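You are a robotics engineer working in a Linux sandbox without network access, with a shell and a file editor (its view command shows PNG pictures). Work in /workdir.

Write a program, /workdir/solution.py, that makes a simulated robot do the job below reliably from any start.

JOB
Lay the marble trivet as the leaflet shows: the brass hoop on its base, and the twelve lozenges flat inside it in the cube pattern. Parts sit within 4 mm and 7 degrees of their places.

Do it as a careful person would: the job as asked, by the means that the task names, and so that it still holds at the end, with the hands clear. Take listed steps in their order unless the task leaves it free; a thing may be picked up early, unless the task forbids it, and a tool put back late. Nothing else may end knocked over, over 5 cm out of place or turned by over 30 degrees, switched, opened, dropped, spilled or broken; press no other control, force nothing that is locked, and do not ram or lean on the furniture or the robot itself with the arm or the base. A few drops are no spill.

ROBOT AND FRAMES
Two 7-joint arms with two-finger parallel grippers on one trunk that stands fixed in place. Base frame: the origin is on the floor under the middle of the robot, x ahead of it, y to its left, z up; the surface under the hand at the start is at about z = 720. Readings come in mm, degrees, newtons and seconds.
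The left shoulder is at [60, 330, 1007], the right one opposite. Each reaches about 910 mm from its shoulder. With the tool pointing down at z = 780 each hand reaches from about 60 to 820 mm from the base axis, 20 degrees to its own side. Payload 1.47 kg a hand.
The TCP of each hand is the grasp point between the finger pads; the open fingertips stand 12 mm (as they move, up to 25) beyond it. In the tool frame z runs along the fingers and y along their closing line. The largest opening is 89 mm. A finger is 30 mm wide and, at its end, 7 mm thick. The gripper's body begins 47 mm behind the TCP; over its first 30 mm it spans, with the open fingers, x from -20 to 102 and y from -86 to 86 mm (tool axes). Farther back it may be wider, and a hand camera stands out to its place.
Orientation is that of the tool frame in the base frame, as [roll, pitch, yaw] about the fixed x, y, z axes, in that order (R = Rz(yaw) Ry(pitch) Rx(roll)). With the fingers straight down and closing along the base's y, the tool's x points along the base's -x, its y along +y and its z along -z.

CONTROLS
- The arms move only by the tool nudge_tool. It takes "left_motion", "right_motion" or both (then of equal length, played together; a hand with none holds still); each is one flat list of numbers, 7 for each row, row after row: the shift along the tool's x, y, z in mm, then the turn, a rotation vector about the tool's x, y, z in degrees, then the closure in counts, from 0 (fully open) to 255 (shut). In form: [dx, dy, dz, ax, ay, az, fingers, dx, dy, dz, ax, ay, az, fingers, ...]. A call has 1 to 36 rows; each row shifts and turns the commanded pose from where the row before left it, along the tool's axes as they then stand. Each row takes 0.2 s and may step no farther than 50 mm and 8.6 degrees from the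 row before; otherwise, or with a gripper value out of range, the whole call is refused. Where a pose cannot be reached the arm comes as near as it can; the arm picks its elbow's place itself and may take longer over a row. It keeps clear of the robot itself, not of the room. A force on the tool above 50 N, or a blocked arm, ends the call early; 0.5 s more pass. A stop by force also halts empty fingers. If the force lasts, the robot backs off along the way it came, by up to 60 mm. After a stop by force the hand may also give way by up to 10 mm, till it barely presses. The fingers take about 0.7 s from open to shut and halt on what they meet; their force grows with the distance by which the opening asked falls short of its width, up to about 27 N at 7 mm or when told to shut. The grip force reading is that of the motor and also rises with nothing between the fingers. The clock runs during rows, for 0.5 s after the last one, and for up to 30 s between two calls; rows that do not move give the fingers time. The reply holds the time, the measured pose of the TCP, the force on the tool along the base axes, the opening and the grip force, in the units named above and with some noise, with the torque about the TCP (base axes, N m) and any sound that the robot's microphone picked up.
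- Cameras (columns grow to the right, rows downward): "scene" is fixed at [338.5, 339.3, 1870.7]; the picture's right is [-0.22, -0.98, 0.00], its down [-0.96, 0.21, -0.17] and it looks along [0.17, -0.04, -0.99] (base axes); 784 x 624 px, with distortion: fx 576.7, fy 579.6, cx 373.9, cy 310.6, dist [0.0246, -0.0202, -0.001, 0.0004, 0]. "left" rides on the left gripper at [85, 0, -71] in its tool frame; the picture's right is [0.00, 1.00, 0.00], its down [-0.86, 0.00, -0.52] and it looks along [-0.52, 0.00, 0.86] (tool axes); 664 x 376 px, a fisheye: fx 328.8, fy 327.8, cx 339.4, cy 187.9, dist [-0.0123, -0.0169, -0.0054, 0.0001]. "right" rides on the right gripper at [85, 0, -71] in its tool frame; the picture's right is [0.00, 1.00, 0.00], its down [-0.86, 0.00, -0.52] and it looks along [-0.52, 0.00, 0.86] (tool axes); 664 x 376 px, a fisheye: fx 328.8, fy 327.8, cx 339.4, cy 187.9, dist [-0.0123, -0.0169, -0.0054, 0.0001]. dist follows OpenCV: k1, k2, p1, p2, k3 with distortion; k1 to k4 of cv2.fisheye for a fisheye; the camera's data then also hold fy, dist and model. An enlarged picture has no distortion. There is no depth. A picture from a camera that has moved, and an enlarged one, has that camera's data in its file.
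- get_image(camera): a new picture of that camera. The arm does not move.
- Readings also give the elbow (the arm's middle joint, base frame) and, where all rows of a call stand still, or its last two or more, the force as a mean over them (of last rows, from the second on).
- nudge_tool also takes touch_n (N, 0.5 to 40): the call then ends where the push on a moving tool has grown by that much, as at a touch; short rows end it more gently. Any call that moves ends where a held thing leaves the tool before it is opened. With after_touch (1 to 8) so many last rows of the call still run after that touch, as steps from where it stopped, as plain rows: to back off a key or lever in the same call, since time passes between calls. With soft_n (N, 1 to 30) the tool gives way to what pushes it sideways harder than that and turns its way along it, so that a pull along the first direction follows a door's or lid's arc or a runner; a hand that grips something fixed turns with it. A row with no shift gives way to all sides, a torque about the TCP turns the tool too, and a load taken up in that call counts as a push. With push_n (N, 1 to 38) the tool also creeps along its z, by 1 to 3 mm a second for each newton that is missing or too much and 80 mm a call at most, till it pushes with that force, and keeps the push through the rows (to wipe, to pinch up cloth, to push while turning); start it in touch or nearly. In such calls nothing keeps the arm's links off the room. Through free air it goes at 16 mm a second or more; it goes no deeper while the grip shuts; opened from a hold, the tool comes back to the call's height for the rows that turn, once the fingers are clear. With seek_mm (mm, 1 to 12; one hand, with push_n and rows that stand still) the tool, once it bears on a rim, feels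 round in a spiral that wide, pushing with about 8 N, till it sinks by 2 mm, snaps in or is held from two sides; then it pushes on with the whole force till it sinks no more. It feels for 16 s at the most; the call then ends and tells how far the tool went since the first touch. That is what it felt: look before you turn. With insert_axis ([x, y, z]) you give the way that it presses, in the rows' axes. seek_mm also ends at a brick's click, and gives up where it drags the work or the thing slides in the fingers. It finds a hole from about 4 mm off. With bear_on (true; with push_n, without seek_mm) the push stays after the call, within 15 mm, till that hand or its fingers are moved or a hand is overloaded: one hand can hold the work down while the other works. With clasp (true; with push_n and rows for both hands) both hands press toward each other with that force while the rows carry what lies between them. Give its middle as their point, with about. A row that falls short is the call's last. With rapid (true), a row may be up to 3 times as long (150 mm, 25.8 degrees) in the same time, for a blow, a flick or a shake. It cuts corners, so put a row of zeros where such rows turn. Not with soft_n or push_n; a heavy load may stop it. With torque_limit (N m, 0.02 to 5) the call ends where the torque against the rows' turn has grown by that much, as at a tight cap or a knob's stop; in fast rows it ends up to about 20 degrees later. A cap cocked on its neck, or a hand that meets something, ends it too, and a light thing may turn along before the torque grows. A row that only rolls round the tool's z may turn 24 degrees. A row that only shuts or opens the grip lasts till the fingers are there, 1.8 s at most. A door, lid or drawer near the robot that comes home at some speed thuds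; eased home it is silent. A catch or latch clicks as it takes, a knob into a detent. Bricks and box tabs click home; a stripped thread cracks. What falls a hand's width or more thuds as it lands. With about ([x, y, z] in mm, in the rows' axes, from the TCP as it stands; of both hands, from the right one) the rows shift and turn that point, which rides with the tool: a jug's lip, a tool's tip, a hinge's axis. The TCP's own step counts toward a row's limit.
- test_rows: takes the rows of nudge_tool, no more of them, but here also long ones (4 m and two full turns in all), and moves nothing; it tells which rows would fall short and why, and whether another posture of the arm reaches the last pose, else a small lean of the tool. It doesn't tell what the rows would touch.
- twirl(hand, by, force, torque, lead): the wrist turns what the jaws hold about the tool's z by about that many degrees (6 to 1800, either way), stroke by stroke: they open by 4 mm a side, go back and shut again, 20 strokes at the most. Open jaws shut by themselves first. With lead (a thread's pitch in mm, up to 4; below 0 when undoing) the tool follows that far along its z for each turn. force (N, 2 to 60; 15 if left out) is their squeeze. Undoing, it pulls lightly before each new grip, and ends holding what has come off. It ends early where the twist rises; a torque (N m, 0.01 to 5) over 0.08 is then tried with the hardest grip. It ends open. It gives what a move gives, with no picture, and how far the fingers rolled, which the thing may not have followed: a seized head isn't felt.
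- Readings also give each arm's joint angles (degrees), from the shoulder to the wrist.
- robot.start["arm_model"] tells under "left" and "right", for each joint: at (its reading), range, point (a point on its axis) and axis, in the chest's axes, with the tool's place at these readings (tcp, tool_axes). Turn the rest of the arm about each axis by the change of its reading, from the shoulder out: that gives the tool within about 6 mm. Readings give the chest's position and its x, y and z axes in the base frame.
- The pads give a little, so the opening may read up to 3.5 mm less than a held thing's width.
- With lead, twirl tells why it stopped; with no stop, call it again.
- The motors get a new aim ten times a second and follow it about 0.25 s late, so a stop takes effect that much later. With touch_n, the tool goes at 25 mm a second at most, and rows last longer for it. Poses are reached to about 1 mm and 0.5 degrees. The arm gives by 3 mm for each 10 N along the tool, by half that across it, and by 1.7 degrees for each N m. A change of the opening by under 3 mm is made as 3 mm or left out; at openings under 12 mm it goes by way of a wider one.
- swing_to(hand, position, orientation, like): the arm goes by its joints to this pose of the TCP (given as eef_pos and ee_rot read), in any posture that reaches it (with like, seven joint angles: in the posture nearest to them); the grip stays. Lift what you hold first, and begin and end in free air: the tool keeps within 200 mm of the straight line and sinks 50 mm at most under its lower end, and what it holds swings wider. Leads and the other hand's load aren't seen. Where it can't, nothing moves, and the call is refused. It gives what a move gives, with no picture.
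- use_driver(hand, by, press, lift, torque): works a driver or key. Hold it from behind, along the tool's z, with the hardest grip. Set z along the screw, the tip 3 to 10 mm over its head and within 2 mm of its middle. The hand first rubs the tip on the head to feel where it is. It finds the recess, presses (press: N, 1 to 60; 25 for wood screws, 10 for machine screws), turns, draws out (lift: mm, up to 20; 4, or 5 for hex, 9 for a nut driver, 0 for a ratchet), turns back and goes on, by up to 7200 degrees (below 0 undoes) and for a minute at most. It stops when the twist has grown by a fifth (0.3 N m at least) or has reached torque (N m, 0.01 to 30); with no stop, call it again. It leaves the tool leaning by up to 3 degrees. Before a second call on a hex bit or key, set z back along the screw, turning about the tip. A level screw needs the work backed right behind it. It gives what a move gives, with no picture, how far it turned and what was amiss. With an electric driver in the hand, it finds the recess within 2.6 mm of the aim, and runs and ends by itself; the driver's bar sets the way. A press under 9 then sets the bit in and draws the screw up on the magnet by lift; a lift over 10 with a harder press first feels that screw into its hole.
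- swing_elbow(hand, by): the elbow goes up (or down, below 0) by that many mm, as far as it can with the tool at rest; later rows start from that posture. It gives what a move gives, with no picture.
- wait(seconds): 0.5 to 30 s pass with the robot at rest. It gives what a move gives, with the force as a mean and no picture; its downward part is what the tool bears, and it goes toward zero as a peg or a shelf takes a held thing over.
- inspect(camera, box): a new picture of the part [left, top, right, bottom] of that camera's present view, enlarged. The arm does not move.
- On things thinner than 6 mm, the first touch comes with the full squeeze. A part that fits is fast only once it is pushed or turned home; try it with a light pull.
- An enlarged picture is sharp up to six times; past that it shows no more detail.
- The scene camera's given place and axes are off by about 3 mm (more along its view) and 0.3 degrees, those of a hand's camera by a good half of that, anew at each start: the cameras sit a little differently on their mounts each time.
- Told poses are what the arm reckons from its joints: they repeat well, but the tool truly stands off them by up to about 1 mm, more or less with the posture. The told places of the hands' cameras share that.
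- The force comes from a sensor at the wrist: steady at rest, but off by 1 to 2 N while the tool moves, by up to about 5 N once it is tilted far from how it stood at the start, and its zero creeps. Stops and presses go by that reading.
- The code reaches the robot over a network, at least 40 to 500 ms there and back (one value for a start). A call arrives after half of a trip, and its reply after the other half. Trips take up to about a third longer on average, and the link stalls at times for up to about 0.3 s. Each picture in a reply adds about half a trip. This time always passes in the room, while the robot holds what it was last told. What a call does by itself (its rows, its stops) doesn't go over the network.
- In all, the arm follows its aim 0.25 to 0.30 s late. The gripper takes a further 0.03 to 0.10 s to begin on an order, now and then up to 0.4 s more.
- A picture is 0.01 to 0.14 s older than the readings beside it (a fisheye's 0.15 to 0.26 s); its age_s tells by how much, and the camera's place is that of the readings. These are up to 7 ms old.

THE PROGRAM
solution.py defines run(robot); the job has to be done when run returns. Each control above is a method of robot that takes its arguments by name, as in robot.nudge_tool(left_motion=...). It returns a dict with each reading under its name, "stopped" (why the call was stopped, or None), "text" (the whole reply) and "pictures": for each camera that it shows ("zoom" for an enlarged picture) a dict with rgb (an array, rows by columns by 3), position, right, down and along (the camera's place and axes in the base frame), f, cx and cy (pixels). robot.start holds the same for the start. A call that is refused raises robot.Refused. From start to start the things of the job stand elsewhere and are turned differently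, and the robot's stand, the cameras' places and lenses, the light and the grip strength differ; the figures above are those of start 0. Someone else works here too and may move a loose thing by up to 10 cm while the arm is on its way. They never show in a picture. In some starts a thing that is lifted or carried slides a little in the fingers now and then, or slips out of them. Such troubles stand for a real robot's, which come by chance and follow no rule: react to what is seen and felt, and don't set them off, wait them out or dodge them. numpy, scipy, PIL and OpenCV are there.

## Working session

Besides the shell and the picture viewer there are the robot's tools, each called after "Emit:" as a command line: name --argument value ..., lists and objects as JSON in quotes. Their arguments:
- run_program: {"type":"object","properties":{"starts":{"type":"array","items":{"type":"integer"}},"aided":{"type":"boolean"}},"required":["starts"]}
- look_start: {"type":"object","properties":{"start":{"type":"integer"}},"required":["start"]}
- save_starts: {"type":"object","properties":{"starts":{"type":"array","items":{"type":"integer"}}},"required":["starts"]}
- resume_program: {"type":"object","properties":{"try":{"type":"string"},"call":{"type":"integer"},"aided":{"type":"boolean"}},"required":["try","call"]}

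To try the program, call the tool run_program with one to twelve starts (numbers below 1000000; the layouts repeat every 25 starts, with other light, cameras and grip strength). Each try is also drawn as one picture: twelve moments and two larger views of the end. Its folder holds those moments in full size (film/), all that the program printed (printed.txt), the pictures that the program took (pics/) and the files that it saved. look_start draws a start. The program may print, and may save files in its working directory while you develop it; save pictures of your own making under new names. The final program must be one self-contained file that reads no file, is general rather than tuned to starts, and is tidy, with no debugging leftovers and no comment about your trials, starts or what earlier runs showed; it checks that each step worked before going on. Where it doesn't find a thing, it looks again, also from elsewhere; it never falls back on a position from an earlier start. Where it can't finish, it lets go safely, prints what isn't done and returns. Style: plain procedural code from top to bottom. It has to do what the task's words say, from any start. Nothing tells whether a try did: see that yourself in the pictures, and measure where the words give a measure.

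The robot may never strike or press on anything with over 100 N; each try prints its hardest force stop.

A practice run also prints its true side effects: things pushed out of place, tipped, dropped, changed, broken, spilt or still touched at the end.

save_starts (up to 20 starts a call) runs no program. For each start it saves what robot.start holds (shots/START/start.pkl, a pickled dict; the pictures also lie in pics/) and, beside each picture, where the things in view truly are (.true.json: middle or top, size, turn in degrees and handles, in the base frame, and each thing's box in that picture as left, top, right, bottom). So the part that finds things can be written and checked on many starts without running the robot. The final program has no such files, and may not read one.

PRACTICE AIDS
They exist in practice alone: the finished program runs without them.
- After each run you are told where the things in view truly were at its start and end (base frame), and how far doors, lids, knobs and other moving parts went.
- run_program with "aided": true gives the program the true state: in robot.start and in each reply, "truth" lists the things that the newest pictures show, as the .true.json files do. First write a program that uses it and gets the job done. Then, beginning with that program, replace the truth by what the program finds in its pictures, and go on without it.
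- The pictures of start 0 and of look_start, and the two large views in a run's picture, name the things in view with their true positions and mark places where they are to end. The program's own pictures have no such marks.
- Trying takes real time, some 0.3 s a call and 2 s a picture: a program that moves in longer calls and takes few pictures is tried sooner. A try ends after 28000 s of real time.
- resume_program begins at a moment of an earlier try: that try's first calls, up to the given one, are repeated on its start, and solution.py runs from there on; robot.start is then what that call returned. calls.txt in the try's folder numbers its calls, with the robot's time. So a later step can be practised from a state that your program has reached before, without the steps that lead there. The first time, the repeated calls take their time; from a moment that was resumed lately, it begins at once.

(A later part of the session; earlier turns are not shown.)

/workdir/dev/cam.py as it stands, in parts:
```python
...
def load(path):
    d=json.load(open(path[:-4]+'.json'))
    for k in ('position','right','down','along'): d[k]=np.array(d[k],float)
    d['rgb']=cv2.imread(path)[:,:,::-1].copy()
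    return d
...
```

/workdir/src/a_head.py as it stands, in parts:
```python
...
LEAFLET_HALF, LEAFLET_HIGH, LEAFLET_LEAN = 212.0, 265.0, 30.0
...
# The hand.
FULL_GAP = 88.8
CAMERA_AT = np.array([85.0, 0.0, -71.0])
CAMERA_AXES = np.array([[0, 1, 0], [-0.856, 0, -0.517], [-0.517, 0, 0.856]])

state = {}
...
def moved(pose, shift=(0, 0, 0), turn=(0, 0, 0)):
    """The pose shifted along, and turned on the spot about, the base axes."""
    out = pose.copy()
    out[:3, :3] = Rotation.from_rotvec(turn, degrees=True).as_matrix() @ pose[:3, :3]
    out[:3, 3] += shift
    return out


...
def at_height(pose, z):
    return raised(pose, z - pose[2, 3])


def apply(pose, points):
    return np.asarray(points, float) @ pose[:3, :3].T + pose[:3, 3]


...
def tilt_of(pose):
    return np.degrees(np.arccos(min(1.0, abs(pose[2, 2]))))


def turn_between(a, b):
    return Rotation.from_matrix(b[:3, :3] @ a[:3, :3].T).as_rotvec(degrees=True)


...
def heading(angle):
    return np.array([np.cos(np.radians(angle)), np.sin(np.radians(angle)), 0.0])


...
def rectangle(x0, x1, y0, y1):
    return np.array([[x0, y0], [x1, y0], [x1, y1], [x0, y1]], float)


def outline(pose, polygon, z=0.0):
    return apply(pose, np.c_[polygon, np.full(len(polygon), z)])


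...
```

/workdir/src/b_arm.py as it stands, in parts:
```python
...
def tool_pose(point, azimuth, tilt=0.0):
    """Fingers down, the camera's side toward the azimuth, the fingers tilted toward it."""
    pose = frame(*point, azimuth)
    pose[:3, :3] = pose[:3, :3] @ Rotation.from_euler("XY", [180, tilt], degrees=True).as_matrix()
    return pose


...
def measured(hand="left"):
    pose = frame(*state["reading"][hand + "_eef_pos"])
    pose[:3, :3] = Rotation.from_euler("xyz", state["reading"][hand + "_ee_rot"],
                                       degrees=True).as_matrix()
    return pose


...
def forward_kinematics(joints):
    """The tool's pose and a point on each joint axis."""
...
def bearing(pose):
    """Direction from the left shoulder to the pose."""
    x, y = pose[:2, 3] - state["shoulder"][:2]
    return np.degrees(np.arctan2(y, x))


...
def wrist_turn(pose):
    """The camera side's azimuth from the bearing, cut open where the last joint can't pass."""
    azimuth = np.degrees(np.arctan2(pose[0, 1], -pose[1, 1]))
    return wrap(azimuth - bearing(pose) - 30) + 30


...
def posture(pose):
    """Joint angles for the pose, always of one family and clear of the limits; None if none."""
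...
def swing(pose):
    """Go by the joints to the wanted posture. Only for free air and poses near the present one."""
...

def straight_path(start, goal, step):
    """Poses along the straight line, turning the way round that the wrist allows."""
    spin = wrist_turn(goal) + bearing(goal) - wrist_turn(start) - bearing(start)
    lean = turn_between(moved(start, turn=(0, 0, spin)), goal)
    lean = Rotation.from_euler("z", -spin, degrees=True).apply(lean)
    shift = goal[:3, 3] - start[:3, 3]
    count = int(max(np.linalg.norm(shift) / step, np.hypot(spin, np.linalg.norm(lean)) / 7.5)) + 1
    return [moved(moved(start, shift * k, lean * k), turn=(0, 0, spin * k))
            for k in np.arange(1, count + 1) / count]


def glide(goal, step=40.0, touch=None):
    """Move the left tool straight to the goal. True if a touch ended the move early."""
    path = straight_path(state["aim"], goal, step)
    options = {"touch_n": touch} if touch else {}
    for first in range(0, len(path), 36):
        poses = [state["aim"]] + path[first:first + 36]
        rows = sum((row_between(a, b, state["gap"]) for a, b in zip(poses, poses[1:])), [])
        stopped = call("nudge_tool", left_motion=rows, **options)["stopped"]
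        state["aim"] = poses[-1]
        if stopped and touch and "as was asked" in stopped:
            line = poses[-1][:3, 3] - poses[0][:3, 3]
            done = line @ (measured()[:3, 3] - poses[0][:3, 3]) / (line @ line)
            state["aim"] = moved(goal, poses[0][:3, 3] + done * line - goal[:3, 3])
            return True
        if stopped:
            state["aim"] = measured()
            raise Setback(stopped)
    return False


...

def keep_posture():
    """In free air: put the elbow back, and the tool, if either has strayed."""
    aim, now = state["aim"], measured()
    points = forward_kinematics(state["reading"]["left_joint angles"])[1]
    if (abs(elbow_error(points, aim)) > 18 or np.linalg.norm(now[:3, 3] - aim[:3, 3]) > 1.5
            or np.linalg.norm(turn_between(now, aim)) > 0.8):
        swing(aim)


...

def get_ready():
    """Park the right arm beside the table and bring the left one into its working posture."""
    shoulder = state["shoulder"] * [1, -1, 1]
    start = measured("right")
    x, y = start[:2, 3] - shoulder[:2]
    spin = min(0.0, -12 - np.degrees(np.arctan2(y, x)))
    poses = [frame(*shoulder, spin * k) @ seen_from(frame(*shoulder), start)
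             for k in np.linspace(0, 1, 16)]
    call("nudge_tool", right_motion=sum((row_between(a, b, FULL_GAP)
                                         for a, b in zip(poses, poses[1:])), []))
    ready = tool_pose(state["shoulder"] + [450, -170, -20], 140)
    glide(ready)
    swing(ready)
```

```bash
cd /workdir; cat dev/vis.py; cat dev/cam.py; cat dev/mont.py
```

```text
import numpy as np, cv2
from scipy.spatial.transform import Rotation as Rot
from cam import project, load
def frame(x,y,z,yaw):
    T=np.eye(4);T[:3,:3]=Rot.from_euler('z',yaw,degrees=True).as_matrix();T[:3,3]=x,y,z;return T
def yaw_of(T): return np.degrees(np.arctan2(T[1,0],T[0,0]))
def apply(T,P): return np.asarray(P)@T[:3,:3].T+T[:3,3]
def rhombus(h): return np.array([[2*h,0],[0,h/np.cos(np.pi/6)],[-2*h,0],[0,-h/np.cos(np.pi/6)]])
def hexagon(a): return a/np.cos(np.pi/6)*np.array([[np.cos(t),np.sin(t)] for t in np.arange(6)*np.pi/3])
def ring(poly,z,seen='always',piece=6.):
    """short pieces: start(3), end(3), normal(3) of a face that must look at the camera"""
    out=[]
    for a,b in zip(poly,np.roll(poly,-1,0)):
        L=np.linalg.norm(b-a);d=(b-a)/L;n=np.array([d[1],-d[0]])
        face={'always':[0,0,1],'outer':[*n,-.08],'inner':[*-n,-.08],'bevel':[*n,.8]}[seen]
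        t=np.linspace(1.5,L-1.5,max(2,int(L/piece))+1)
        out+=[[*(a+d*u),z,*(a+d*v),z,*face] for u,v in zip(t,t[1:])]
    return np.array(out)
def lozenge(h=17.02,b=.8):
    return np.vstack([ring(rhombus(h-b),10),ring(rhombus(h),10-b,'bevel'),ring(rhombus(h),0,'outer')])
def hoop(i=69.6,o=72.6,c=.3):
    return np.vstack([ring(hexagon(i),13,piece=9),ring(hexagon(o),13-c,piece=9),ring(hexagon(i),0,'inner',9),ring(hexagon(o),0,'outer',9)])
def base(s=69.,o=74.6,b=1.2):
    return np.vstack([ring(hexagon(s-b),12,piece=9),ring(hexagon(s),12-b,'bevel',9),ring(hexagon(s),7,'outer',9),ring(hexagon(o),6.6,piece=9),ring(hexagon(o),2,'outer',9)])
def tone(pic):
    if 'tone' not in pic:
        l=np.log(cv2.GaussianBlur(pic['rgb'].astype(np.float32),(0,0),.6)+25)
        pic['tone']=np.dstack([l.mean(2),l[...,0]-l[...,2],1.5*(l[...,1]-(l[...,0]+l[...,2])/2)])
    return pic['tone']
def moved(T,d):
    M=T.copy();M[:3,:3]=Rot.from_rotvec(d[3:],degrees=True).as_matrix()@T[:3,:3];M[:3,3]+=d[:3];return M
def edge_peaks(pic,model,T,reach,hidden=None):
    A,B=apply(T,model[:,:3]),apply(T,model[:,3:6]);M=(A+B)/2
    a,b=project(pic,A),project(pic,B)
    H,W=pic['rgb'].shape[:2]
    ok=np.einsum('ij,ij->i',model[:,6:]@T[:3,:3].T,pic['position']-M)>0
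    for p in (a,b): ok&=(p>3).all(1)&(p<[W-4,H-4]).all(1)
    if hidden is not None: ok&=~hidden(A)&~hidden(B)
    idx=np.flatnonzero(ok)
    if len(idx)<4: return None
    a,b,M=a[ok],b[ok],M[ok]
    n=(b-a)[:,::-1]*[1,-1];n/=np.linalg.norm(n,axis=1,keepdims=True)
    m=project(pic,M);J=np.zeros((len(M),6))
    for k,e in enumerate(np.eye(3)):
        J[:,k]=((project(pic,M+.1*e)-m)*n).sum(1)*10
    J[:,3:]=np.cross(M-T[:3,3],J[:,:3])*np.pi/180
    px=np.linalg.norm(J[:,:3],axis=1).mean()
    s=np.arange(-np.ceil(reach*px+3),np.ceil(reach*px+3)+.1,.5)
    u=np.linspace(0,1,16)[None,:,None,None]
    g=(a[:,None,None]+(b-a)[:,None,None]*u+n[:,None,None]*s[None,None,:,None]).astype(np.float32).reshape(-1,len(s),2)
    v=cv2.remap(tone(pic),g,None,cv2.INTER_LINEAR,borderMode=cv2.BORDER_REPLICATE).reshape(len(a),16,len(s),3).mean(1)
    g=np.linalg.norm(v[:,4:]-v[:,:-4],axis=2);s=s[2:-2]
    l,c,r=g[:,:-2],g[:,1:-1],g[:,2:]
    peak=np.where((c>l)&(c>=r),c,0)
    where=s[1:-1]+.25*(l-r)/np.minimum(l+r-2*c,-1e-9)
    top=np.argsort(-peak,axis=1)[:,:8]
    peak=np.take_along_axis(peak,top,1);where=np.take_along_axis(where,top,1)
    floor=.03+.12*peak[:,:1]
    return J,where,peak**2/(peak**2+floor**2),px,idx
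def fit(pic,model,T,spread,hidden=None,dbg=None):
    spread=np.array(spread,float);free=spread>0;rng=np.random.default_rng(0);T0=T
    total=np.zeros(6);size=np.linalg.norm(model[:,:2],axis=1).mean()
    width=spread.copy()
    for stage in range(3):
        reach=2*max(width[:3].max(),np.radians(width[3:].max())*size)+1
        got=edge_peaks(pic,model,T,reach,hidden)
        if got is None: return T,0.,0.
        J,where,w,px,idx=got;J=J[:,free]
        tol=max(.8,reach*px/8) if stage<2 else .8
        grid=np.arange(-reach*px-3,reach*px+3,.25)
        table=(w[:,None]*np.exp(-.5*((grid[None,:,None]-where[:,None])/tol)**2)).max(2)
        rows=np.arange(len(J))
        def score(D):
            k=np.clip(np.rint((D@J.T-grid[0])*4).astype(int),0,len(grid)-1)
            return table[rows,k].sum(1)-.25*(((D+total[free])/spread[free])**2).sum(1)
        D=rng.normal(size=(3000,free.sum()))*width[free];D[0]=0
        for _ in range(6):
            best=D[np.argsort(-score(D))[:60]]
            D=np.vstack([best,best[rng.integers(60,size=1200)]+.5*(best[rng.integers(60,size=1200)]-best[rng.integers(60,size=1200)])])
        d=D[np.argmax(score(D))]
        for _ in range(6):
            off=where-(J@d)[:,None];like=w*np.exp(-.5*(off/tol)**2);k=like.argmax(1)
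            q=like[rows,k]/(.5*tol)**2
            d=d+np.linalg.solve(J.T@(J*q[:,None])+np.diag(1/spread[free]**2),J.T@(q*off[rows,k])-(d+total[free])/spread[free]**2)
        step=np.zeros(6);step[free]=d;total+=step;T=moved(T,step)
        width=np.minimum(spread,np.maximum(width*.4,[.5,.5,.5,.4,.4,.4]))
    if dbg is not None: dbg.update(off=off[rows,k]/px,like=like[rows,k],idx=idx,px=px,J=got[0]/px)
    return T,like[rows,k].mean(),np.sqrt((q*off[rows,k]**2).sum()/q.sum())/px
def draw(pic,model,T,im=None,k=2,idx=None,col=(0,0,255)):
    if im is None: im=cv2.resize(pic['rgb'][:,:,::-1],None,fx=k,fy=k,interpolation=cv2.INTER_CUBIC)
    m=model if idx is None else model[idx]
    for p in project(pic,apply(T,(m[:,:3]+m[:,3:6])/2)):
        cv2.circle(im,tuple(np.rint(((p+.5)*k-.5)*16).astype(int)),20,col,-1,cv2.LINE_AA,4)
    return im
import numpy as np, cv2, json, pickle
def load(path):
    d=json.load(open(path[:-4]+'.json'))
    for k in ('position','right','down','along'): d[k]=np.array(d[k],float)
    d['rgb']=cv2.imread(path)[:,:,::-1].copy()
    return d
def project(c,P):
    R=np.array([c['right'],c['down'],c['along']])
    q=(np.asarray(P,float)-c['position'])@R.T
    x,y,z=q[...,0],q[...,1],q[...,2]
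    m=c.get('model')
    if m=='fisheye':
        r=np.hypot(x,y)+1e-9; t=np.arctan2(r,z); k=c['dist']
        td=t*(1+k[0]*t**2+k[1]*t**4+k[2]*t**6+k[3]*t**8)
        a,b=x/r*td,y/r*td
    else:
        a,b=x/z,y/z
        if m=='radial':
            k=c['dist'];r2=a*a+b*b;s=1+k[0]*r2+k[1]*r2**2+k[4]*r2**3
            a,b=a*s+2*k[2]*a*b+k[3]*(r2+2*a*a),b*s+k[2]*(r2+2*b*b)+2*k[3]*a*b
    return np.stack([c['cx']+c['f']*a,c['cy']+c.get('fy',c['f'])*b],-1)
def ray(c,uv):
    R=np.array([c['right'],c['down'],c['along']])
    K=np.array([[c['f'],0,c['cx']],[0,c.get('fy',c['f']),c['cy']],[0,0,1]])
    p=np.array(uv,float).reshape(-1,1,2)
    m=c.get('model')
    if m=='fisheye': n=cv2.fisheye.undistortPoints(p,K,np.array(c['dist'],float))
    elif m=='radial': n=cv2.undistortPoints(p,K,np.array(c['dist'],float))
    else: n=cv2.undistortPoints(p,K,None)
    n=np.c_[n.reshape(-1,2),np.ones(len(p))]@R
    return n/np.linalg.norm(n,axis=1,keepdims=True)
def onplane(c,uv,z):
    d=ray(c,uv);return c['position']+d*((z-c['position'][2])/d[:,2:3])
def tri(obs):
    A=np.zeros((3,3));b=np.zeros(3)
    for c,uv in obs:
        d=ray(c,uv)[0];M=np.eye(3)-np.outer(d,d);A+=M;b+=M@c['position']
    return np.linalg.solve(A,b)
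def top(c,z,x0,x1,y0,y1,res):
    X,Y=np.meshgrid(np.arange(x1,x0,-res),np.arange(y1,y0,-res),indexing='ij')
    uv=project(c,np.stack([X,Y,np.full_like(X,z,dtype=float)],-1)).astype(np.float32)
    return cv2.remap(c['rgb'],uv[...,0],uv[...,1],cv2.INTER_LINEAR)
import sys,cv2,numpy as np
def mont(files,out,cols=3,scale=1.0):
    ims=[cv2.imread(f) if isinstance(f,str) else f for f in files]
    ims=[cv2.resize(i,None,fx=scale,fy=scale,interpolation=cv2.INTER_AREA if scale<1 else cv2.INTER_CUBIC) for i in ims]
    H=max(i.shape[0] for i in ims);W=max(i.shape[1] for i in ims)
    rows=(len(ims)+cols-1)//cols
    M=np.zeros((rows*H,cols*W,3),np.uint8)
    for k,i in enumerate(ims):
        M[k//cols*H:k//cols*H+i.shape[0],k%cols*W:k%cols*W+i.shape[1]]=i
    cv2.imwrite(out,M)
if __name__=='__main__':
    mont(sys.argv[4:],sys.argv[1],int(sys.argv[2]),float(sys.argv[3]))
```

View /workdir/start0/pics/000_scene.png

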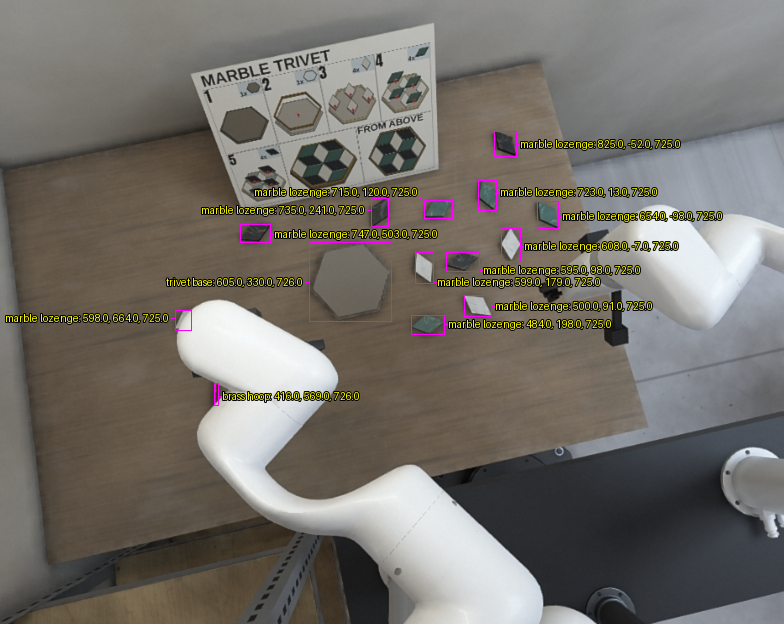

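```bash
cd /workdir; ls runs/010_start14 runs/010_start14/pics; cat runs/010_start0/printed.txt; cat runs/010_start0/calls.txt | cut -c1-200; python3 dev/mont.py dev/a.png 2 1 runs/010_start14/pics/*left.png
```

```text
runs/010_start14:
calls.txt
film
film.png
pics
printed.txt
solution.py

runs/010_start14/pics:
000_left.json
000_left.png
000_right.json
000_right.png
000_scene.json
000_scene.png
008_left.json
008_left.png
015_left.json
015_left.png
020_left.json
020_left.png
025_left.json
025_left.png
[553.4, -434.9, 958.0] [148.0, -344.1, 1290.9] 10.8
[90.7, 17.8, -74.6, 107.2, 18.2, 69.2, 105.1] [108.9, 226.9, 1282.0] 12.9
[69.1, 36.1, -93.9, 109.4, 37.1, 76.7, 54.1] [170.1, 190.0, 1245.9] 19.6
[93.9, 31.6, -106.3, 119.8, 32.0, 72.9, 144.5] [100.9, 186.1, 1264.0] 25.3
Traceback (most recent call last):
  File "solution.py", line 315, in run
    travel(tool_pose((x,y,980),az),980)
    ~~~~~~^^^^^^^^^^^^^^^^^^^^^^^^^^^^^
  File "solution.py", line 287, in travel
    glide(path[len(path) * stage // stages - 1], step)
    ~~~~~^^^^^^^^^^^^^^^^^^^^^^^^^^^^^^^^^^^^^^^^^^^^^
  File "solution.py", line 260, in glide
    raise Setback(stopped)
<run_path>.Setback: stopped in row 32 (left hand): the arm was blocked (forearm on something outside); the commanded pose is now the measured one
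1 3.7 s nudge_tool
2 6.2 s nudge_tool
3 10.8 s swing_to
4 12.9 s nudge_tool
5 14.0 s wait
6 14.2 s get_image
7 15.6 s nudge_tool
8 16.9 s swing_to
9 18.4 s nudge_tool
10 19.6 s swing_to
11 20.8 s wait
12 20.9 s get_image
13 23.9 s nudge_tool
14 25.3 s swing_to
15 26.5 s wait
16 26.6 s get_image
17 34.3 s nudge_tool
```

View /workdir/dev/a.png

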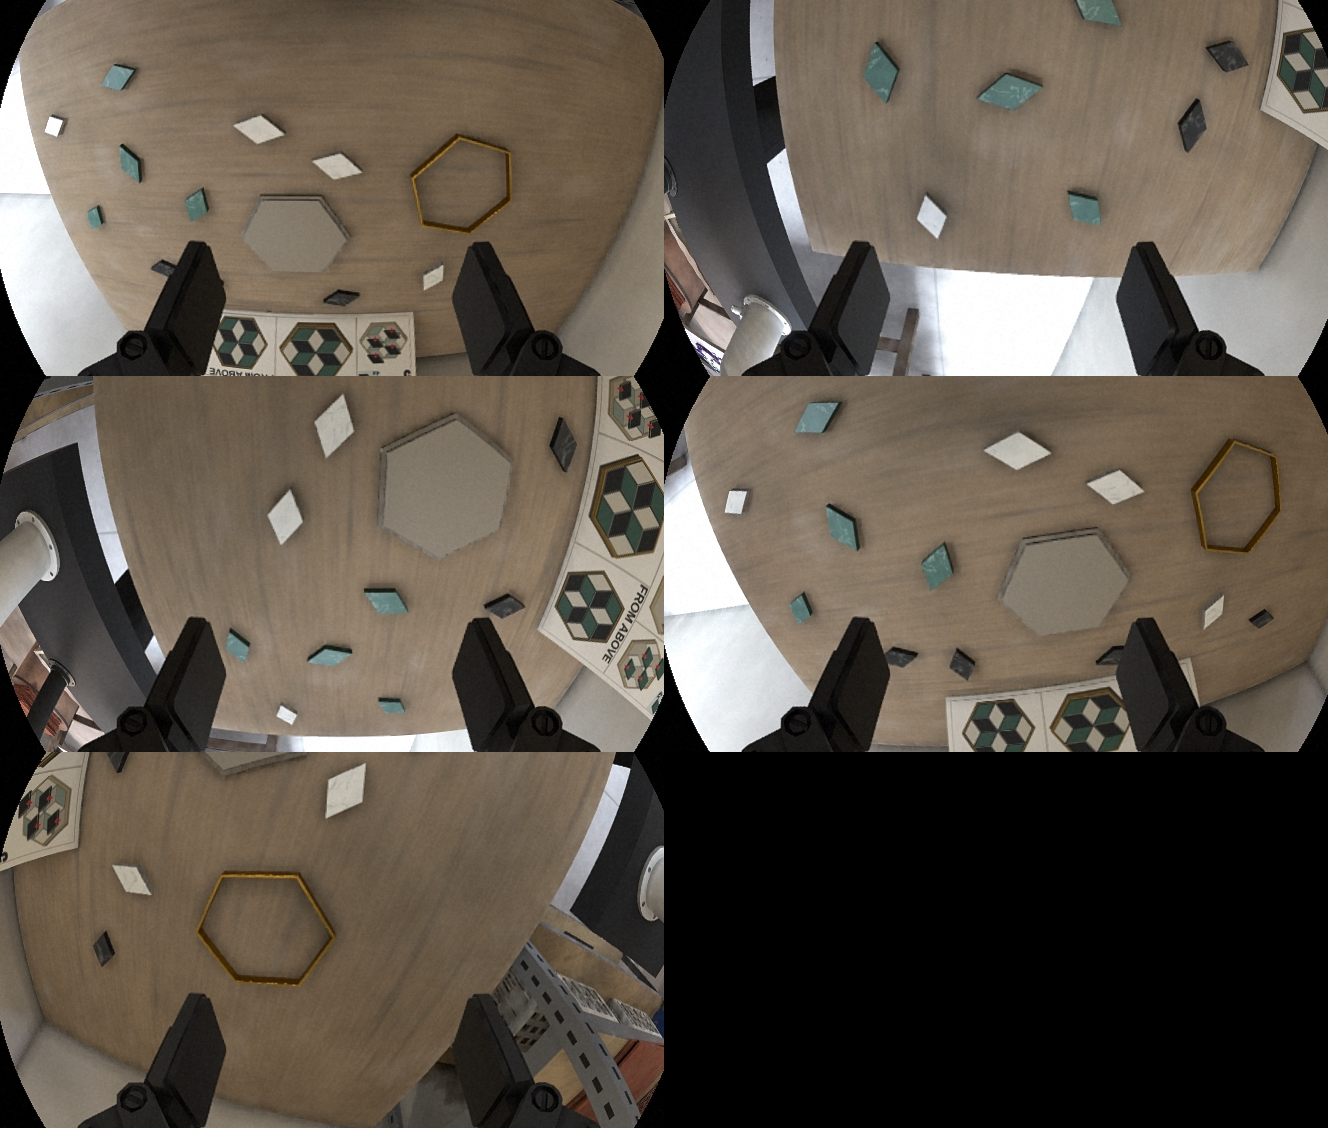

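```bash
cd /workdir; python3 - <<'E'
import json,glob,numpy as np
d=json.load(open('shots/0/pics/000_scene.true.json'));print(type(d), d[0] if isinstance(d,list) else list(d.items())[:2])
allp={}
for s in range(25):
    P={}
    for c in ('scene','left','right'):
        d=json.load(open(f'shots/{s}/pics/000_{c}.true.json'))
        if isinstance(d,dict): d=d.get('things',d)
        for t in d:
            p=t.get('middle',t.get('top'))
            P[(t['name'],tuple(p))]=t
    base=[k[1] for k in P if 'base' in k[0]]
    L=[(k[0][:6],k[1][:2],round(np.degrees(np.arctan2(k[1][1]-330,k[1][0]-60))),round(np.hypot(k[1][1]-330,k[1][0]-60))) for k in P]
    L.sort(key=lambda l:-l[2])
    print(s,len(P),base,L[:2],'far',max(l[3] for l in L),'near',min(l[3] for l in L), 'minb',L[-1][2])
E
```

```text
<class 'dict'> [('time_s', 0.0), ('things', [{'name': 'brass hoop', 'centre': [416.0, 569.0, 726.0], 'size': [168.0, 145.0, 13.0], 'yaw': 109.0, 'tilt': 0, 'foot_top_z': [720.0, 733.0], 'box': [214, 383, 218, 405]}, {'name': 'marble lozenge', 'centre': [654.0, -98.0, 725.0], 'size': [68.0, 39.0, 10.0], 'yaw': -159.0, 'tilt': 0, 'foot_top_z': [720.0, 730.0], 'box': [537, 201, 558, 228]}, {'name': 'marble lozenge', 'centre': [500.0, 91.0, 725.0], 'size': [68.0, 39.0, 10.0], 'yaw': 40.0, 'tilt': 0, 'foot_top_z': [720.0, 730.0], 'box': [464, 295, 491, 316]}, {'name': 'marble lozenge', 'centre': [825.0, -52.0, 725.0], 'size': [68.0, 39.0, 10.0], 'yaw': 25.0, 'tilt': 0, 'foot_top_z': [720.0, 730.0], 'box': [494, 131, 516, 156]}, {'name': 'marble lozenge', 'centre': [484.0, 198.0, 725.0], 'size': [68.0, 39.0, 10.0], 'yaw': 87.0, 'tilt': 0, 'foot_top_z': [720.0, 730.0], 'box': [411, 315, 444, 334]}, {'name': 'marble lozenge', 'centre': [599.0, 179.0, 725.0], 'size': [68.0, 39.0, 10.0], 'yaw':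 11.0, 'tilt': 0, 'foot_top_z': [720.0, 730.0], 'box': [415, 252, 433, 283]}, {'name': 'marble lozenge', 'centre': [747.0, 503.0, 725.0], 'size': [68.0, 39.0, 10.0], 'yaw': -76.0, 'tilt': 0, 'foot_top_z': [720.0, 730.0], 'box': [240, 224, 270, 242]}, {'name': 'marble lozenge', 'centre': [608.0, -7.0, 725.0], 'size': [68.0, 39.0, 10.0], 'yaw': -14.0, 'tilt': 0, 'foot_top_z': [720.0, 730.0], 'box': [501, 228, 520, 261]}, {'name': 'marble lozenge', 'centre': [735.0, 241.0, 725.0], 'size': [68.0, 39.0, 10.0], 'yaw': -38.0, 'tilt': 0, 'foot_top_z': [720.0, 730.0], 'box': [371, 198, 388, 226]}, {'name': 'marble lozenge', 'centre': [715.0, 120.0, 725.0], 'size': [68.0, 39.0, 10.0], 'yaw': -71.0, 'tilt': 0, 'foot_top_z': [720.0, 730.0], 'box': [424, 200, 452, 218]}, {'name': 'marble lozenge', 'centre': [598.0, 664.0, 725.0], 'size': [68.0, 39.0, 10.0], 'yaw': -65.0, 'tilt': 0, 'foot_top_z': [720.0, 730.0], 'box': [175, 310, 191, 330]}, {'name': 'marble lozenge', 'centre': [595.0, 98.0, 725.0], 'size': [68.0, 39.0, 10.0], 'yaw': -89.0, 'tilt': 0, 'foot_top_z': [720.0, 730.0], 'box': [446, 252, 479, 271]}, {'name': 'marble lozenge', 'centre': [723.0, 13.0, 725.0], 'size': [68.0, 39.0, 10.0], 'yaw': -172.0, 'tilt': 0, 'foot_top_z': [720.0, 730.0], 'box': [478, 180, 496, 210]}, {'name': 'trivet base', 'centre': [605.0, 330.0, 726.0], 'size': [172.0, 149.0, 12.0], 'yaw': -90.0, 'tilt': 0, 'foot_top_z': [720.0, 732.0], 'box': [309, 242, 391, 321]}])]Traceback (most recent call last):
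  File "<stdin>", line 11, in <module>
TypeError: 'NoneType' object is not iterable
```

```bash
cd /workdir; cat > dev/truth.py <<'E'
import json,numpy as np
def layout(s):
    P={}
    for c in ('scene','left','right'):
        d=json.load(open(f'/workdir/shots/{s%25}/pics/000_{c}.true.json'))['things']
        for t in d: P[(t['name'],tuple(t['centre']))]=t
    return list(P.values())
E
python3 - <<'E'
import sys;sys.path.insert(0,'dev')
from truth import *
for s in range(25):
    P=layout(s)
    base=[t['centre'][:2] for t in P if 'base' in t['name']]
    L=[(t['name'][:5],[int(v) for v in t['centre'][:2]],round(np.degrees(np.arctan2(t['centre'][1]-330,t['centre'][0]-60))),round(np.hypot(t['centre'][1]-330,t['centre'][0]-60))) for t in P]
    L.sort(key=lambda l:-l[2])
    print(s,len(P),base,L[:2],'far',sorted(l[3] for l in L if l[3]>700),'near',min(l[3] for l in L), 'minb',L[-1][2])
E
```

```text
0 14 [[605.0, 330.0]] [('brass', [416, 569], 34, 429), ('marbl', [598, 664], 32, 633)] far [708, 732, 735, 855] near 429 minb -36
1 14 [[605.0, 330.0]] [('brass', [577, 591], 27, 579), ('marbl', [810, 680], 25, 828)] far [750, 828] near 366 minb -40
2 14 [[605.0, 330.0]] [('marbl', [745, 639], 24, 751), ('brass', [570, 532], 22, 549)] far [751, 777] near 388 minb -45
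3 14 [[605.0, 330.0]] [('brass', [454, 556], 30, 454), ('marbl', [690, 618], 25, 693)] far [736, 780, 854] near 296 minb -45
4 14 [[605.0, 330.0]] [('brass', [548, 639], 32, 578), ('marbl', [819, 670], 24, 832)] far [710, 726, 809, 832] near 280 minb -39
5 14 [[605.0, 330.0]] [('brass', [594, 522], 20, 567), ('marbl', [838, 611], 20, 827)] far [771, 827] near 364 minb -42
6 14 [[605.0, 330.0]] [('brass', [593, 676], 33, 635), ('marbl', [523, 479], 18, 486)] far [723, 799, 839] near 355 minb -41
7 14 [[605.0, 330.0]] [('brass', [432, 608], 37, 464), ('marbl', [670, 570], 21, 656)] far [703, 717, 765] near 406 minb -41
8 14 [[655.0, 330.0]] [('brass', [594, 604], 27, 600), ('marbl', [757, 614], 22, 753)] far [719, 733, 753, 786] near 435 minb -43
9 14 [[605.0, 330.0]] [('brass', [526, 635], 33, 557), ('marbl', [719, 737], 32, 775)] far [767, 775, 788] near 380 minb -47
10 14 [[605.0, 330.0]] [('brass', [461, 591], 33, 478), ('marbl', [640, 503], 17, 605)] far [715, 810] near 308 minb -47
11 14 [[605.0, 330.0]] [('brass', [457, 550], 29, 454), ('marbl', [736, 632], 24, 740)] far [740] near 309 minb -49
12 14 [[605.0, 330.0]] [('brass', [495, 556], 27, 490), ('marbl', [669, 611], 25, 671)] far [707, 798, 850] near 277 minb -37
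13 14 [[655.0, 330.0]] [('brass', [580, 606], 28, 589), ('marbl', [754, 618], 23, 751)] far [714, 728, 751, 777, 845] near 418 minb -42
14 14 [[655.0, 380.0]] [('brass', [568, 625], 30, 587), ('marbl', [800, 739], 29, 846)] far [714, 719, 741, 748, 846] near 380 minb -43
15 14 [[605.0, 330.0]] [('marbl', [767, 663], 25, 781), ('marbl', [621, 544], 21, 600)] far [781, 802] near 327 minb -45
16 14 [[605.0, 330.0]] [('brass', [644, 670], 30, 676), ('marbl', [528, 501], 20, 498)] far [804] near 374 minb -47
17 14 [[605.0, 330.0]] [('brass', [531, 560], 26, 524), ('marbl', [695, 550], 19, 672)] far [722] near 327 minb -50
18 14 [[605.0, 330.0]] [('brass', [439, 603], 36, 467), ('marbl', [776, 591], 20, 762)] far [739, 762] near 333 minb -38
19 14 [[605.0, 330.0]] [('brass', [509, 583], 29, 515), ('marbl', [748, 614], 22, 744)] far [744, 817] near 373 minb -38
20 14 [[605.0, 330.0]] [('brass', [547, 590], 28, 552), ('marbl', [793, 623], 22, 789)] far [732, 789] near 366 minb -42
21 14 [[605.0, 330.0]] [('brass', [518, 636], 34, 551), ('marbl', [685, 640], 26, 698)] far [707, 805] near 317 minb -42
22 14 [[605.0, 330.0]] [('brass', [560, 572], 26, 555), ('marbl', [746, 662], 26, 762)] far [719, 733, 762, 828] near 337 minb -43
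23 14 [[605.0, 330.0]] [('brass', [528, 601], 30, 541), ('marbl', [785, 642], 23, 789)] far [727, 789] near 384 minb -43
24 14 [[655.0, 380.0]] [('brass', [542, 662], 35, 585), ('marbl', [793, 736], 29, 838)] far [737, 838] near 382 minb -41
```

```bash
cd /workdir; ls runs/009_start3/pics | grep png; ls runs/008_start0/pics | grep png; python3 - <<'E'
import pickle
d=pickle.load(open('shots/0/start.pkl','rb'))
print(d.keys()); print({k:v for k,v in d['pictures']['left'].items() if k!='rgb'}); print(d['arm_model']['left'])
E
python3 dev/mont.py dev/a.png 4 0.5 runs/009_start3/pics/*zoom.png
```

```text
000_left.png
000_right.png
000_scene.png
006_zoom.png
010_zoom.png
013_zoom.png
017_zoom.png
020_zoom.png
024_zoom.png
027_zoom.png
031_zoom.png
034_zoom.png
038_zoom.png
041_zoom.png
045_zoom.png
049_zoom.png
052_zoom.png
056_zoom.png
062_zoom.png
065_zoom.png
066_left.png
069_zoom.png
000_left.png
000_right.png
000_scene.png
007_zoom.png
010_zoom.png
012_zoom.png
014_zoom.png
016_zoom.png
019_zoom.png
021_zoom.png
023_zoom.png
025_zoom.png
028_zoom.png
030_zoom.png
032_zoom.png
034_zoom.png
037_zoom.png
039_zoom.png
041_zoom.png
043_zoom.png
046_zoom.png
048_zoom.png
050_zoom.png
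052_zoom.png
055_zoom.png
057_zoom.png
059_zoom.png
062_zoom.png
064_zoom.png
066_zoom.png
069_zoom.png
071_zoom.png
073_zoom.png
076_zoom.png
079_zoom.png
081_zoom.png
083_zoom.png
dict_keys(['stopped', 'text', 'time_s', 'left_eef_pos', 'left_ee_rot', 'left_wrist_force', 'left_wrist_torque', 'left_finger_gap', 'left_grip_force', 'left_joint angles', 'left_elbow', 'right_eef_pos', 'right_ee_rot', 'right_wrist_force', 'right_wrist_torque', 'right_finger_gap', 'right_grip_force', 'right_joint angles', 'right_elbow', 'chest position', 'chest axes', 'pictures', 'arm_model'])
{'position': array([ 350.6,  470.4, 1136.4]), 'right': array([9.e-04, 1.e+00, 4.e-04]), 'down': array([ 0.8552, -0.0009,  0.5181]), 'along': array([ 5.181e-01, -1.000e-04, -8.552e-01]), 'f': 328.8, 'cx': 339.4, 'cy': 187.9, 'fy': 327.8, 'dist': array([-0.0123, -0.0169, -0.0054,  0.0001]), 'model': 'fisheye', 'age_s': 0.246}
{'at': [-74.39, -22.91, 44.32, 115.96, 15.98, 81.17, 145.03], 'range': [[-175.0, 175.0], [-116.0, 118.0], [-175.0, 175.0], [-3.0, 181.0], [-175.0, 175.0], [-95.0, 178.0], [-175.0, 175.0]], 'point': [[60.0, 330.0, 0.0], [60.0, 330.0, 0.0], [29.3, 220.2, 269.9], [74.0, 243.6, 284.5], [373.0, 426.4, 305.8], [373.0, 426.4, 305.8], [435.4, 470.0, 208.9]], 'axis': [[0.0, 0.0, -1.0], [-0.9631, 0.269, 0.0], [0.1047, 0.3749, -0.9211], [-0.516, 0.8123, 0.2719], [-0.8103, -0.5658, 0.1528], [-0.5725, 0.8199, -0.0001], [-0.0007, -0.0003, 1.0]], 'slides': [False, False, False, False, False, False, False], 'tcp': [435.5, 470.0, 59.1], 'tool_axes': [[-1.0, 0.0008, -0.0007], [0.0008, 1.0, 0.0003], [0.0007, 0.0003, -1.0]]}
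```

View /workdir/dev/a.png

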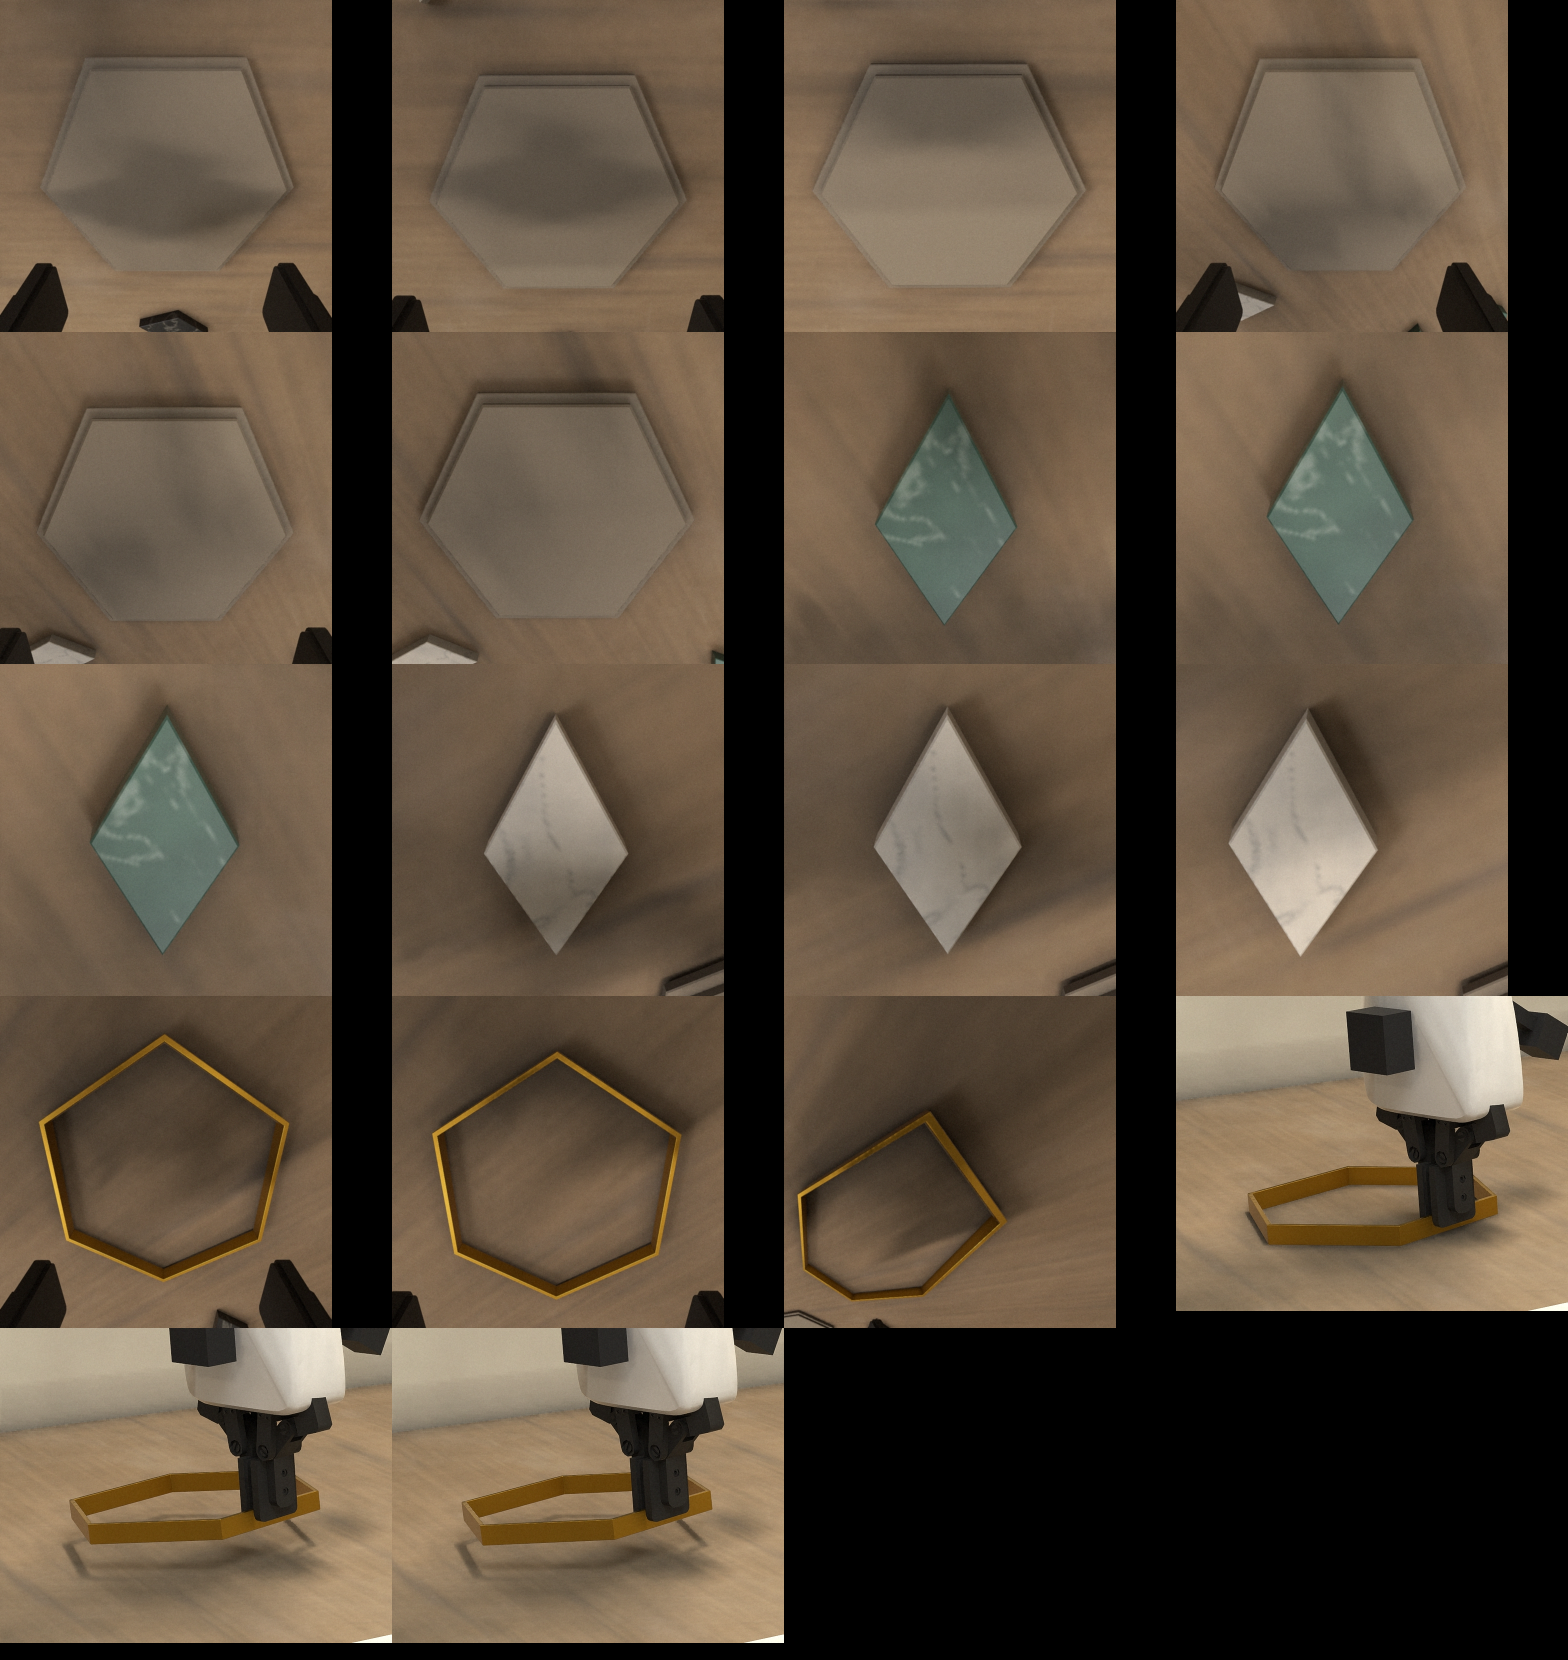

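```bash
cd /workdir; cat > dev/fake.py <<'E'
import pickle,numpy as np
def load_solution(files):
    G={}
    exec('\n'.join(open('/workdir/src/'+f).read() for f in files),G)
    class R: start=pickle.load(open('/workdir/shots/0/start.pkl','rb'))
    G['state'].update(robot=R,reading=R.start,gap=88.8,table=720.)
    G['state']['shoulder']=G['forward_kinematics'](R.start['left_joint angles'])[1][0]
    return G
E
python3 - <<'E'
import sys;sys.path.insert(0,'dev')
from fake import *
globals().update(load_solution(['a_head.py','b_arm.py']))
import time
# min tilt needed
for d in (690,705,720,750,780,810,840,860,890,920):
    row=[]
    for phi in (0,30,45,60):
        best=None
        for tilt in range(0,61,5):
            ok=True
            for z in (748,785):
                for b in(-25,25):
                    p=tool_pose(state['shoulder']*[1,1,0]+d*heading(b)+[0,0,z],b+phi,tilt)
                    if posture(p) is None: ok=False;break
                if not ok:break
            if ok: best=tilt;break
        row.append(best)
    print(d,row)
t=time.time()
# joint-linear deviation
for a,b in [((605,330,775,90),(450,200,775,-80)),((605,330,775,90),(700,220,775,90)),((330,150,775,90),(400,280,775,-90)),((605,330,775,0),(605,480,775,150)),((640,100,775,0),(720,30,775,0))]:
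    A,B=tool_pose(a[:3],a[3]),tool_pose(b[:3],b[3])
    ja,jb=posture(A),posture(B)
    M=forward_kinematics((ja+jb)/2)[0]
    print(np.round(M[:3,3]-(A[:3,3]+B[:3,3])/2,1),round(tilt_of(M),1),ja.round(),jb.round())
print(time.time()-t)
E
```

```text
690 [0, 0, 0, 0]
705 [0, 0, 0, 0]
720 [5, 5, 5, 5]
750 [10, 10, 15, 20]
780 [20, 20, 25, 45]
810 [25, 30, 40, None]
840 [40, 45, None, None]
860 [50, None, None, None]
890 [None, None, None, None]
920 [None, None, None, None]
[ 12.3 -12.3  10.4] 1.4 [ 49.  48. -56. 107.  50.  54.  59.] [ 90.  31. -69. 138.  48.  41. -96.]
[ 5.7 -0.3 -1.3] 0.5 [ 49.  48. -56. 107.  50.  54.  59.] [ 37.  56. -41.  77.  39.  61.  80.]
[ 6.9 -4.9  0.2] 0.0 [132.  36. -90. 154.  59.  43.  82.] [ 101.   37.  -86.  150.   59.   44. -124.]
[ 4.7  0.8 -0.2] 0.1 [ 49.  48. -56. 107.  50.  54. -31.] [ 35.  56. -62. 101.  57.  61. 101.]Traceback (most recent call last):
  File "<stdin>", line 25, in <module>
TypeError: unsupported operand type(s) for +: 'float' and 'NoneType'
```

```bash
cd /workdir; python3 - <<'E'
s=open('src/a_head.py').read()
s=s.replace('''FULL_GAP = 88.8
CAMERA_AT = np.array([85.0, 0.0, -71.0])
CAMERA_AXES = np.array([[0, 1, 0], [-0.856, 0, -0.517], [-0.517, 0, 0.856]])
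''','''FULL_GAP = 88.8
''')
open('src/a_head.py','w').write(s)

s=open('src/b_arm.py').read()
a=s.index('def straight_path'); b=s.index('def glide')
s=s[:a]+'''def straight_path(start, goal, step, turn_step):
    """Poses along the straight line, turning the way round that the wrist allows."""
    spin = wrist_turn(goal) + bearing(goal) - wrist_turn(start) - bearing(start)
    lean = turn_between(moved(start, turn=(0, 0, spin)), goal)
    lean = Rotation.from_euler("z", -spin, degrees=True).apply(lean)
    shift = goal[:3, 3] - start[:3, 3]
    turn = np.hypot(spin, np.linalg.norm(lean))
    count = int(max(np.linalg.norm(shift) / step, turn / turn_step, np.linalg.norm(lean) / 16)) + 1
    return [moved(moved(start, shift * k, lean * k), turn=(0, 0, spin * k))
            for k in np.arange(1, count + 1) / count]


'''+s[b:]
s=s.replace("path = straight_path(state[\"aim\"], goal, step)\n","path = straight_path(state[\"aim\"], goal, step, 7.5)\n")
a=s.index('def keep_posture'); b=s.index('def get_ready')
s=s[:a]+'''def leaflet_clearance(pose, gap):
    """Least distance of the hand from the leaflet and the space behind it."""
    if state["leaflet"] is None:
        return np.inf
    corners = np.vstack([outline(pose, rectangle(back, front, -side, side), z)
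                         for back, front, side, z in [(-15, 15, gap / 2 + 8, 25),
                                                      (-20, 20, gap / 2 + 32, -15),
                                                      (-40, 40, gap / 2 + 44, -47),
                                                      (-40, 105, 30, -47),
                                                      (-80, 105, 40, -85)]])
    x, y, z = apply(np.linalg.inv(state["leaflet"]), corners).T
    lean = np.radians(LEAFLET_LEAN)
    return np.maximum(z * np.sin(lean) - x * np.cos(lean), abs(y) - LEAFLET_HALF).min()


def inboard(pose):
    """The pose drawn back to where the hand can turn freely."""
    x, y = pose[:2, 3] - state["shoulder"][:2]
    back = x - np.sqrt(max(650 ** 2 - y ** 2, 300 ** 2))
    if state["leaflet"] is not None:
        back = max(back, 115 + apply(np.linalg.inv(state["leaflet"]), pose[:3, 3])[0])
    return moved(pose, (-max(back, 0), 0, 0))


def travel(goal, height):
    """Up to the height, across in short swings that keep the elbow's lean, and down to the goal."""
    height = max(height, goal[2, 3])
    if state["aim"][2, 3] < height - 1:
        glide(at_height(state["aim"], height), 20)
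    over = at_height(goal, height)
    for waypoint in (inboard(state["aim"]), inboard(over), over):
        if np.abs(waypoint - state["aim"]).max() > 0.001:
            for pose in straight_path(state["aim"], waypoint, 130, 100):
                swing(pose)
    if height > goal[2, 3] + 0.5:
        glide(goal, 20)


'''+s[b:]
open('src/b_arm.py','w').write(s)
E
cat > dev/exp.py <<'E'


def run(robot):
    state.update(robot=robot, reading=robot.start, gap=FULL_GAP, table=720.0, leaflet=None)
    state["shoulder"] = forward_kinematics(robot.start["left_joint angles"])[1][0]
    state["aim"] = measured()
    get_ready()
    for x,y,az,tilt in [(520,5,90,0),(540,250,90,0),(540,480,90,0),(540,600,90,25)]:
        travel(tool_pose((x,y,980),az,tilt),980)
        robot.wait(seconds=.5)
        robot.get_image(camera='left')
    r=state['reading'];print(r['left_joint angles'],r['left_elbow'],r['time_s'])
E
cat src/a_head.py src/b_arm.py dev/exp.py > solution.py
```

```text
(no output)
```

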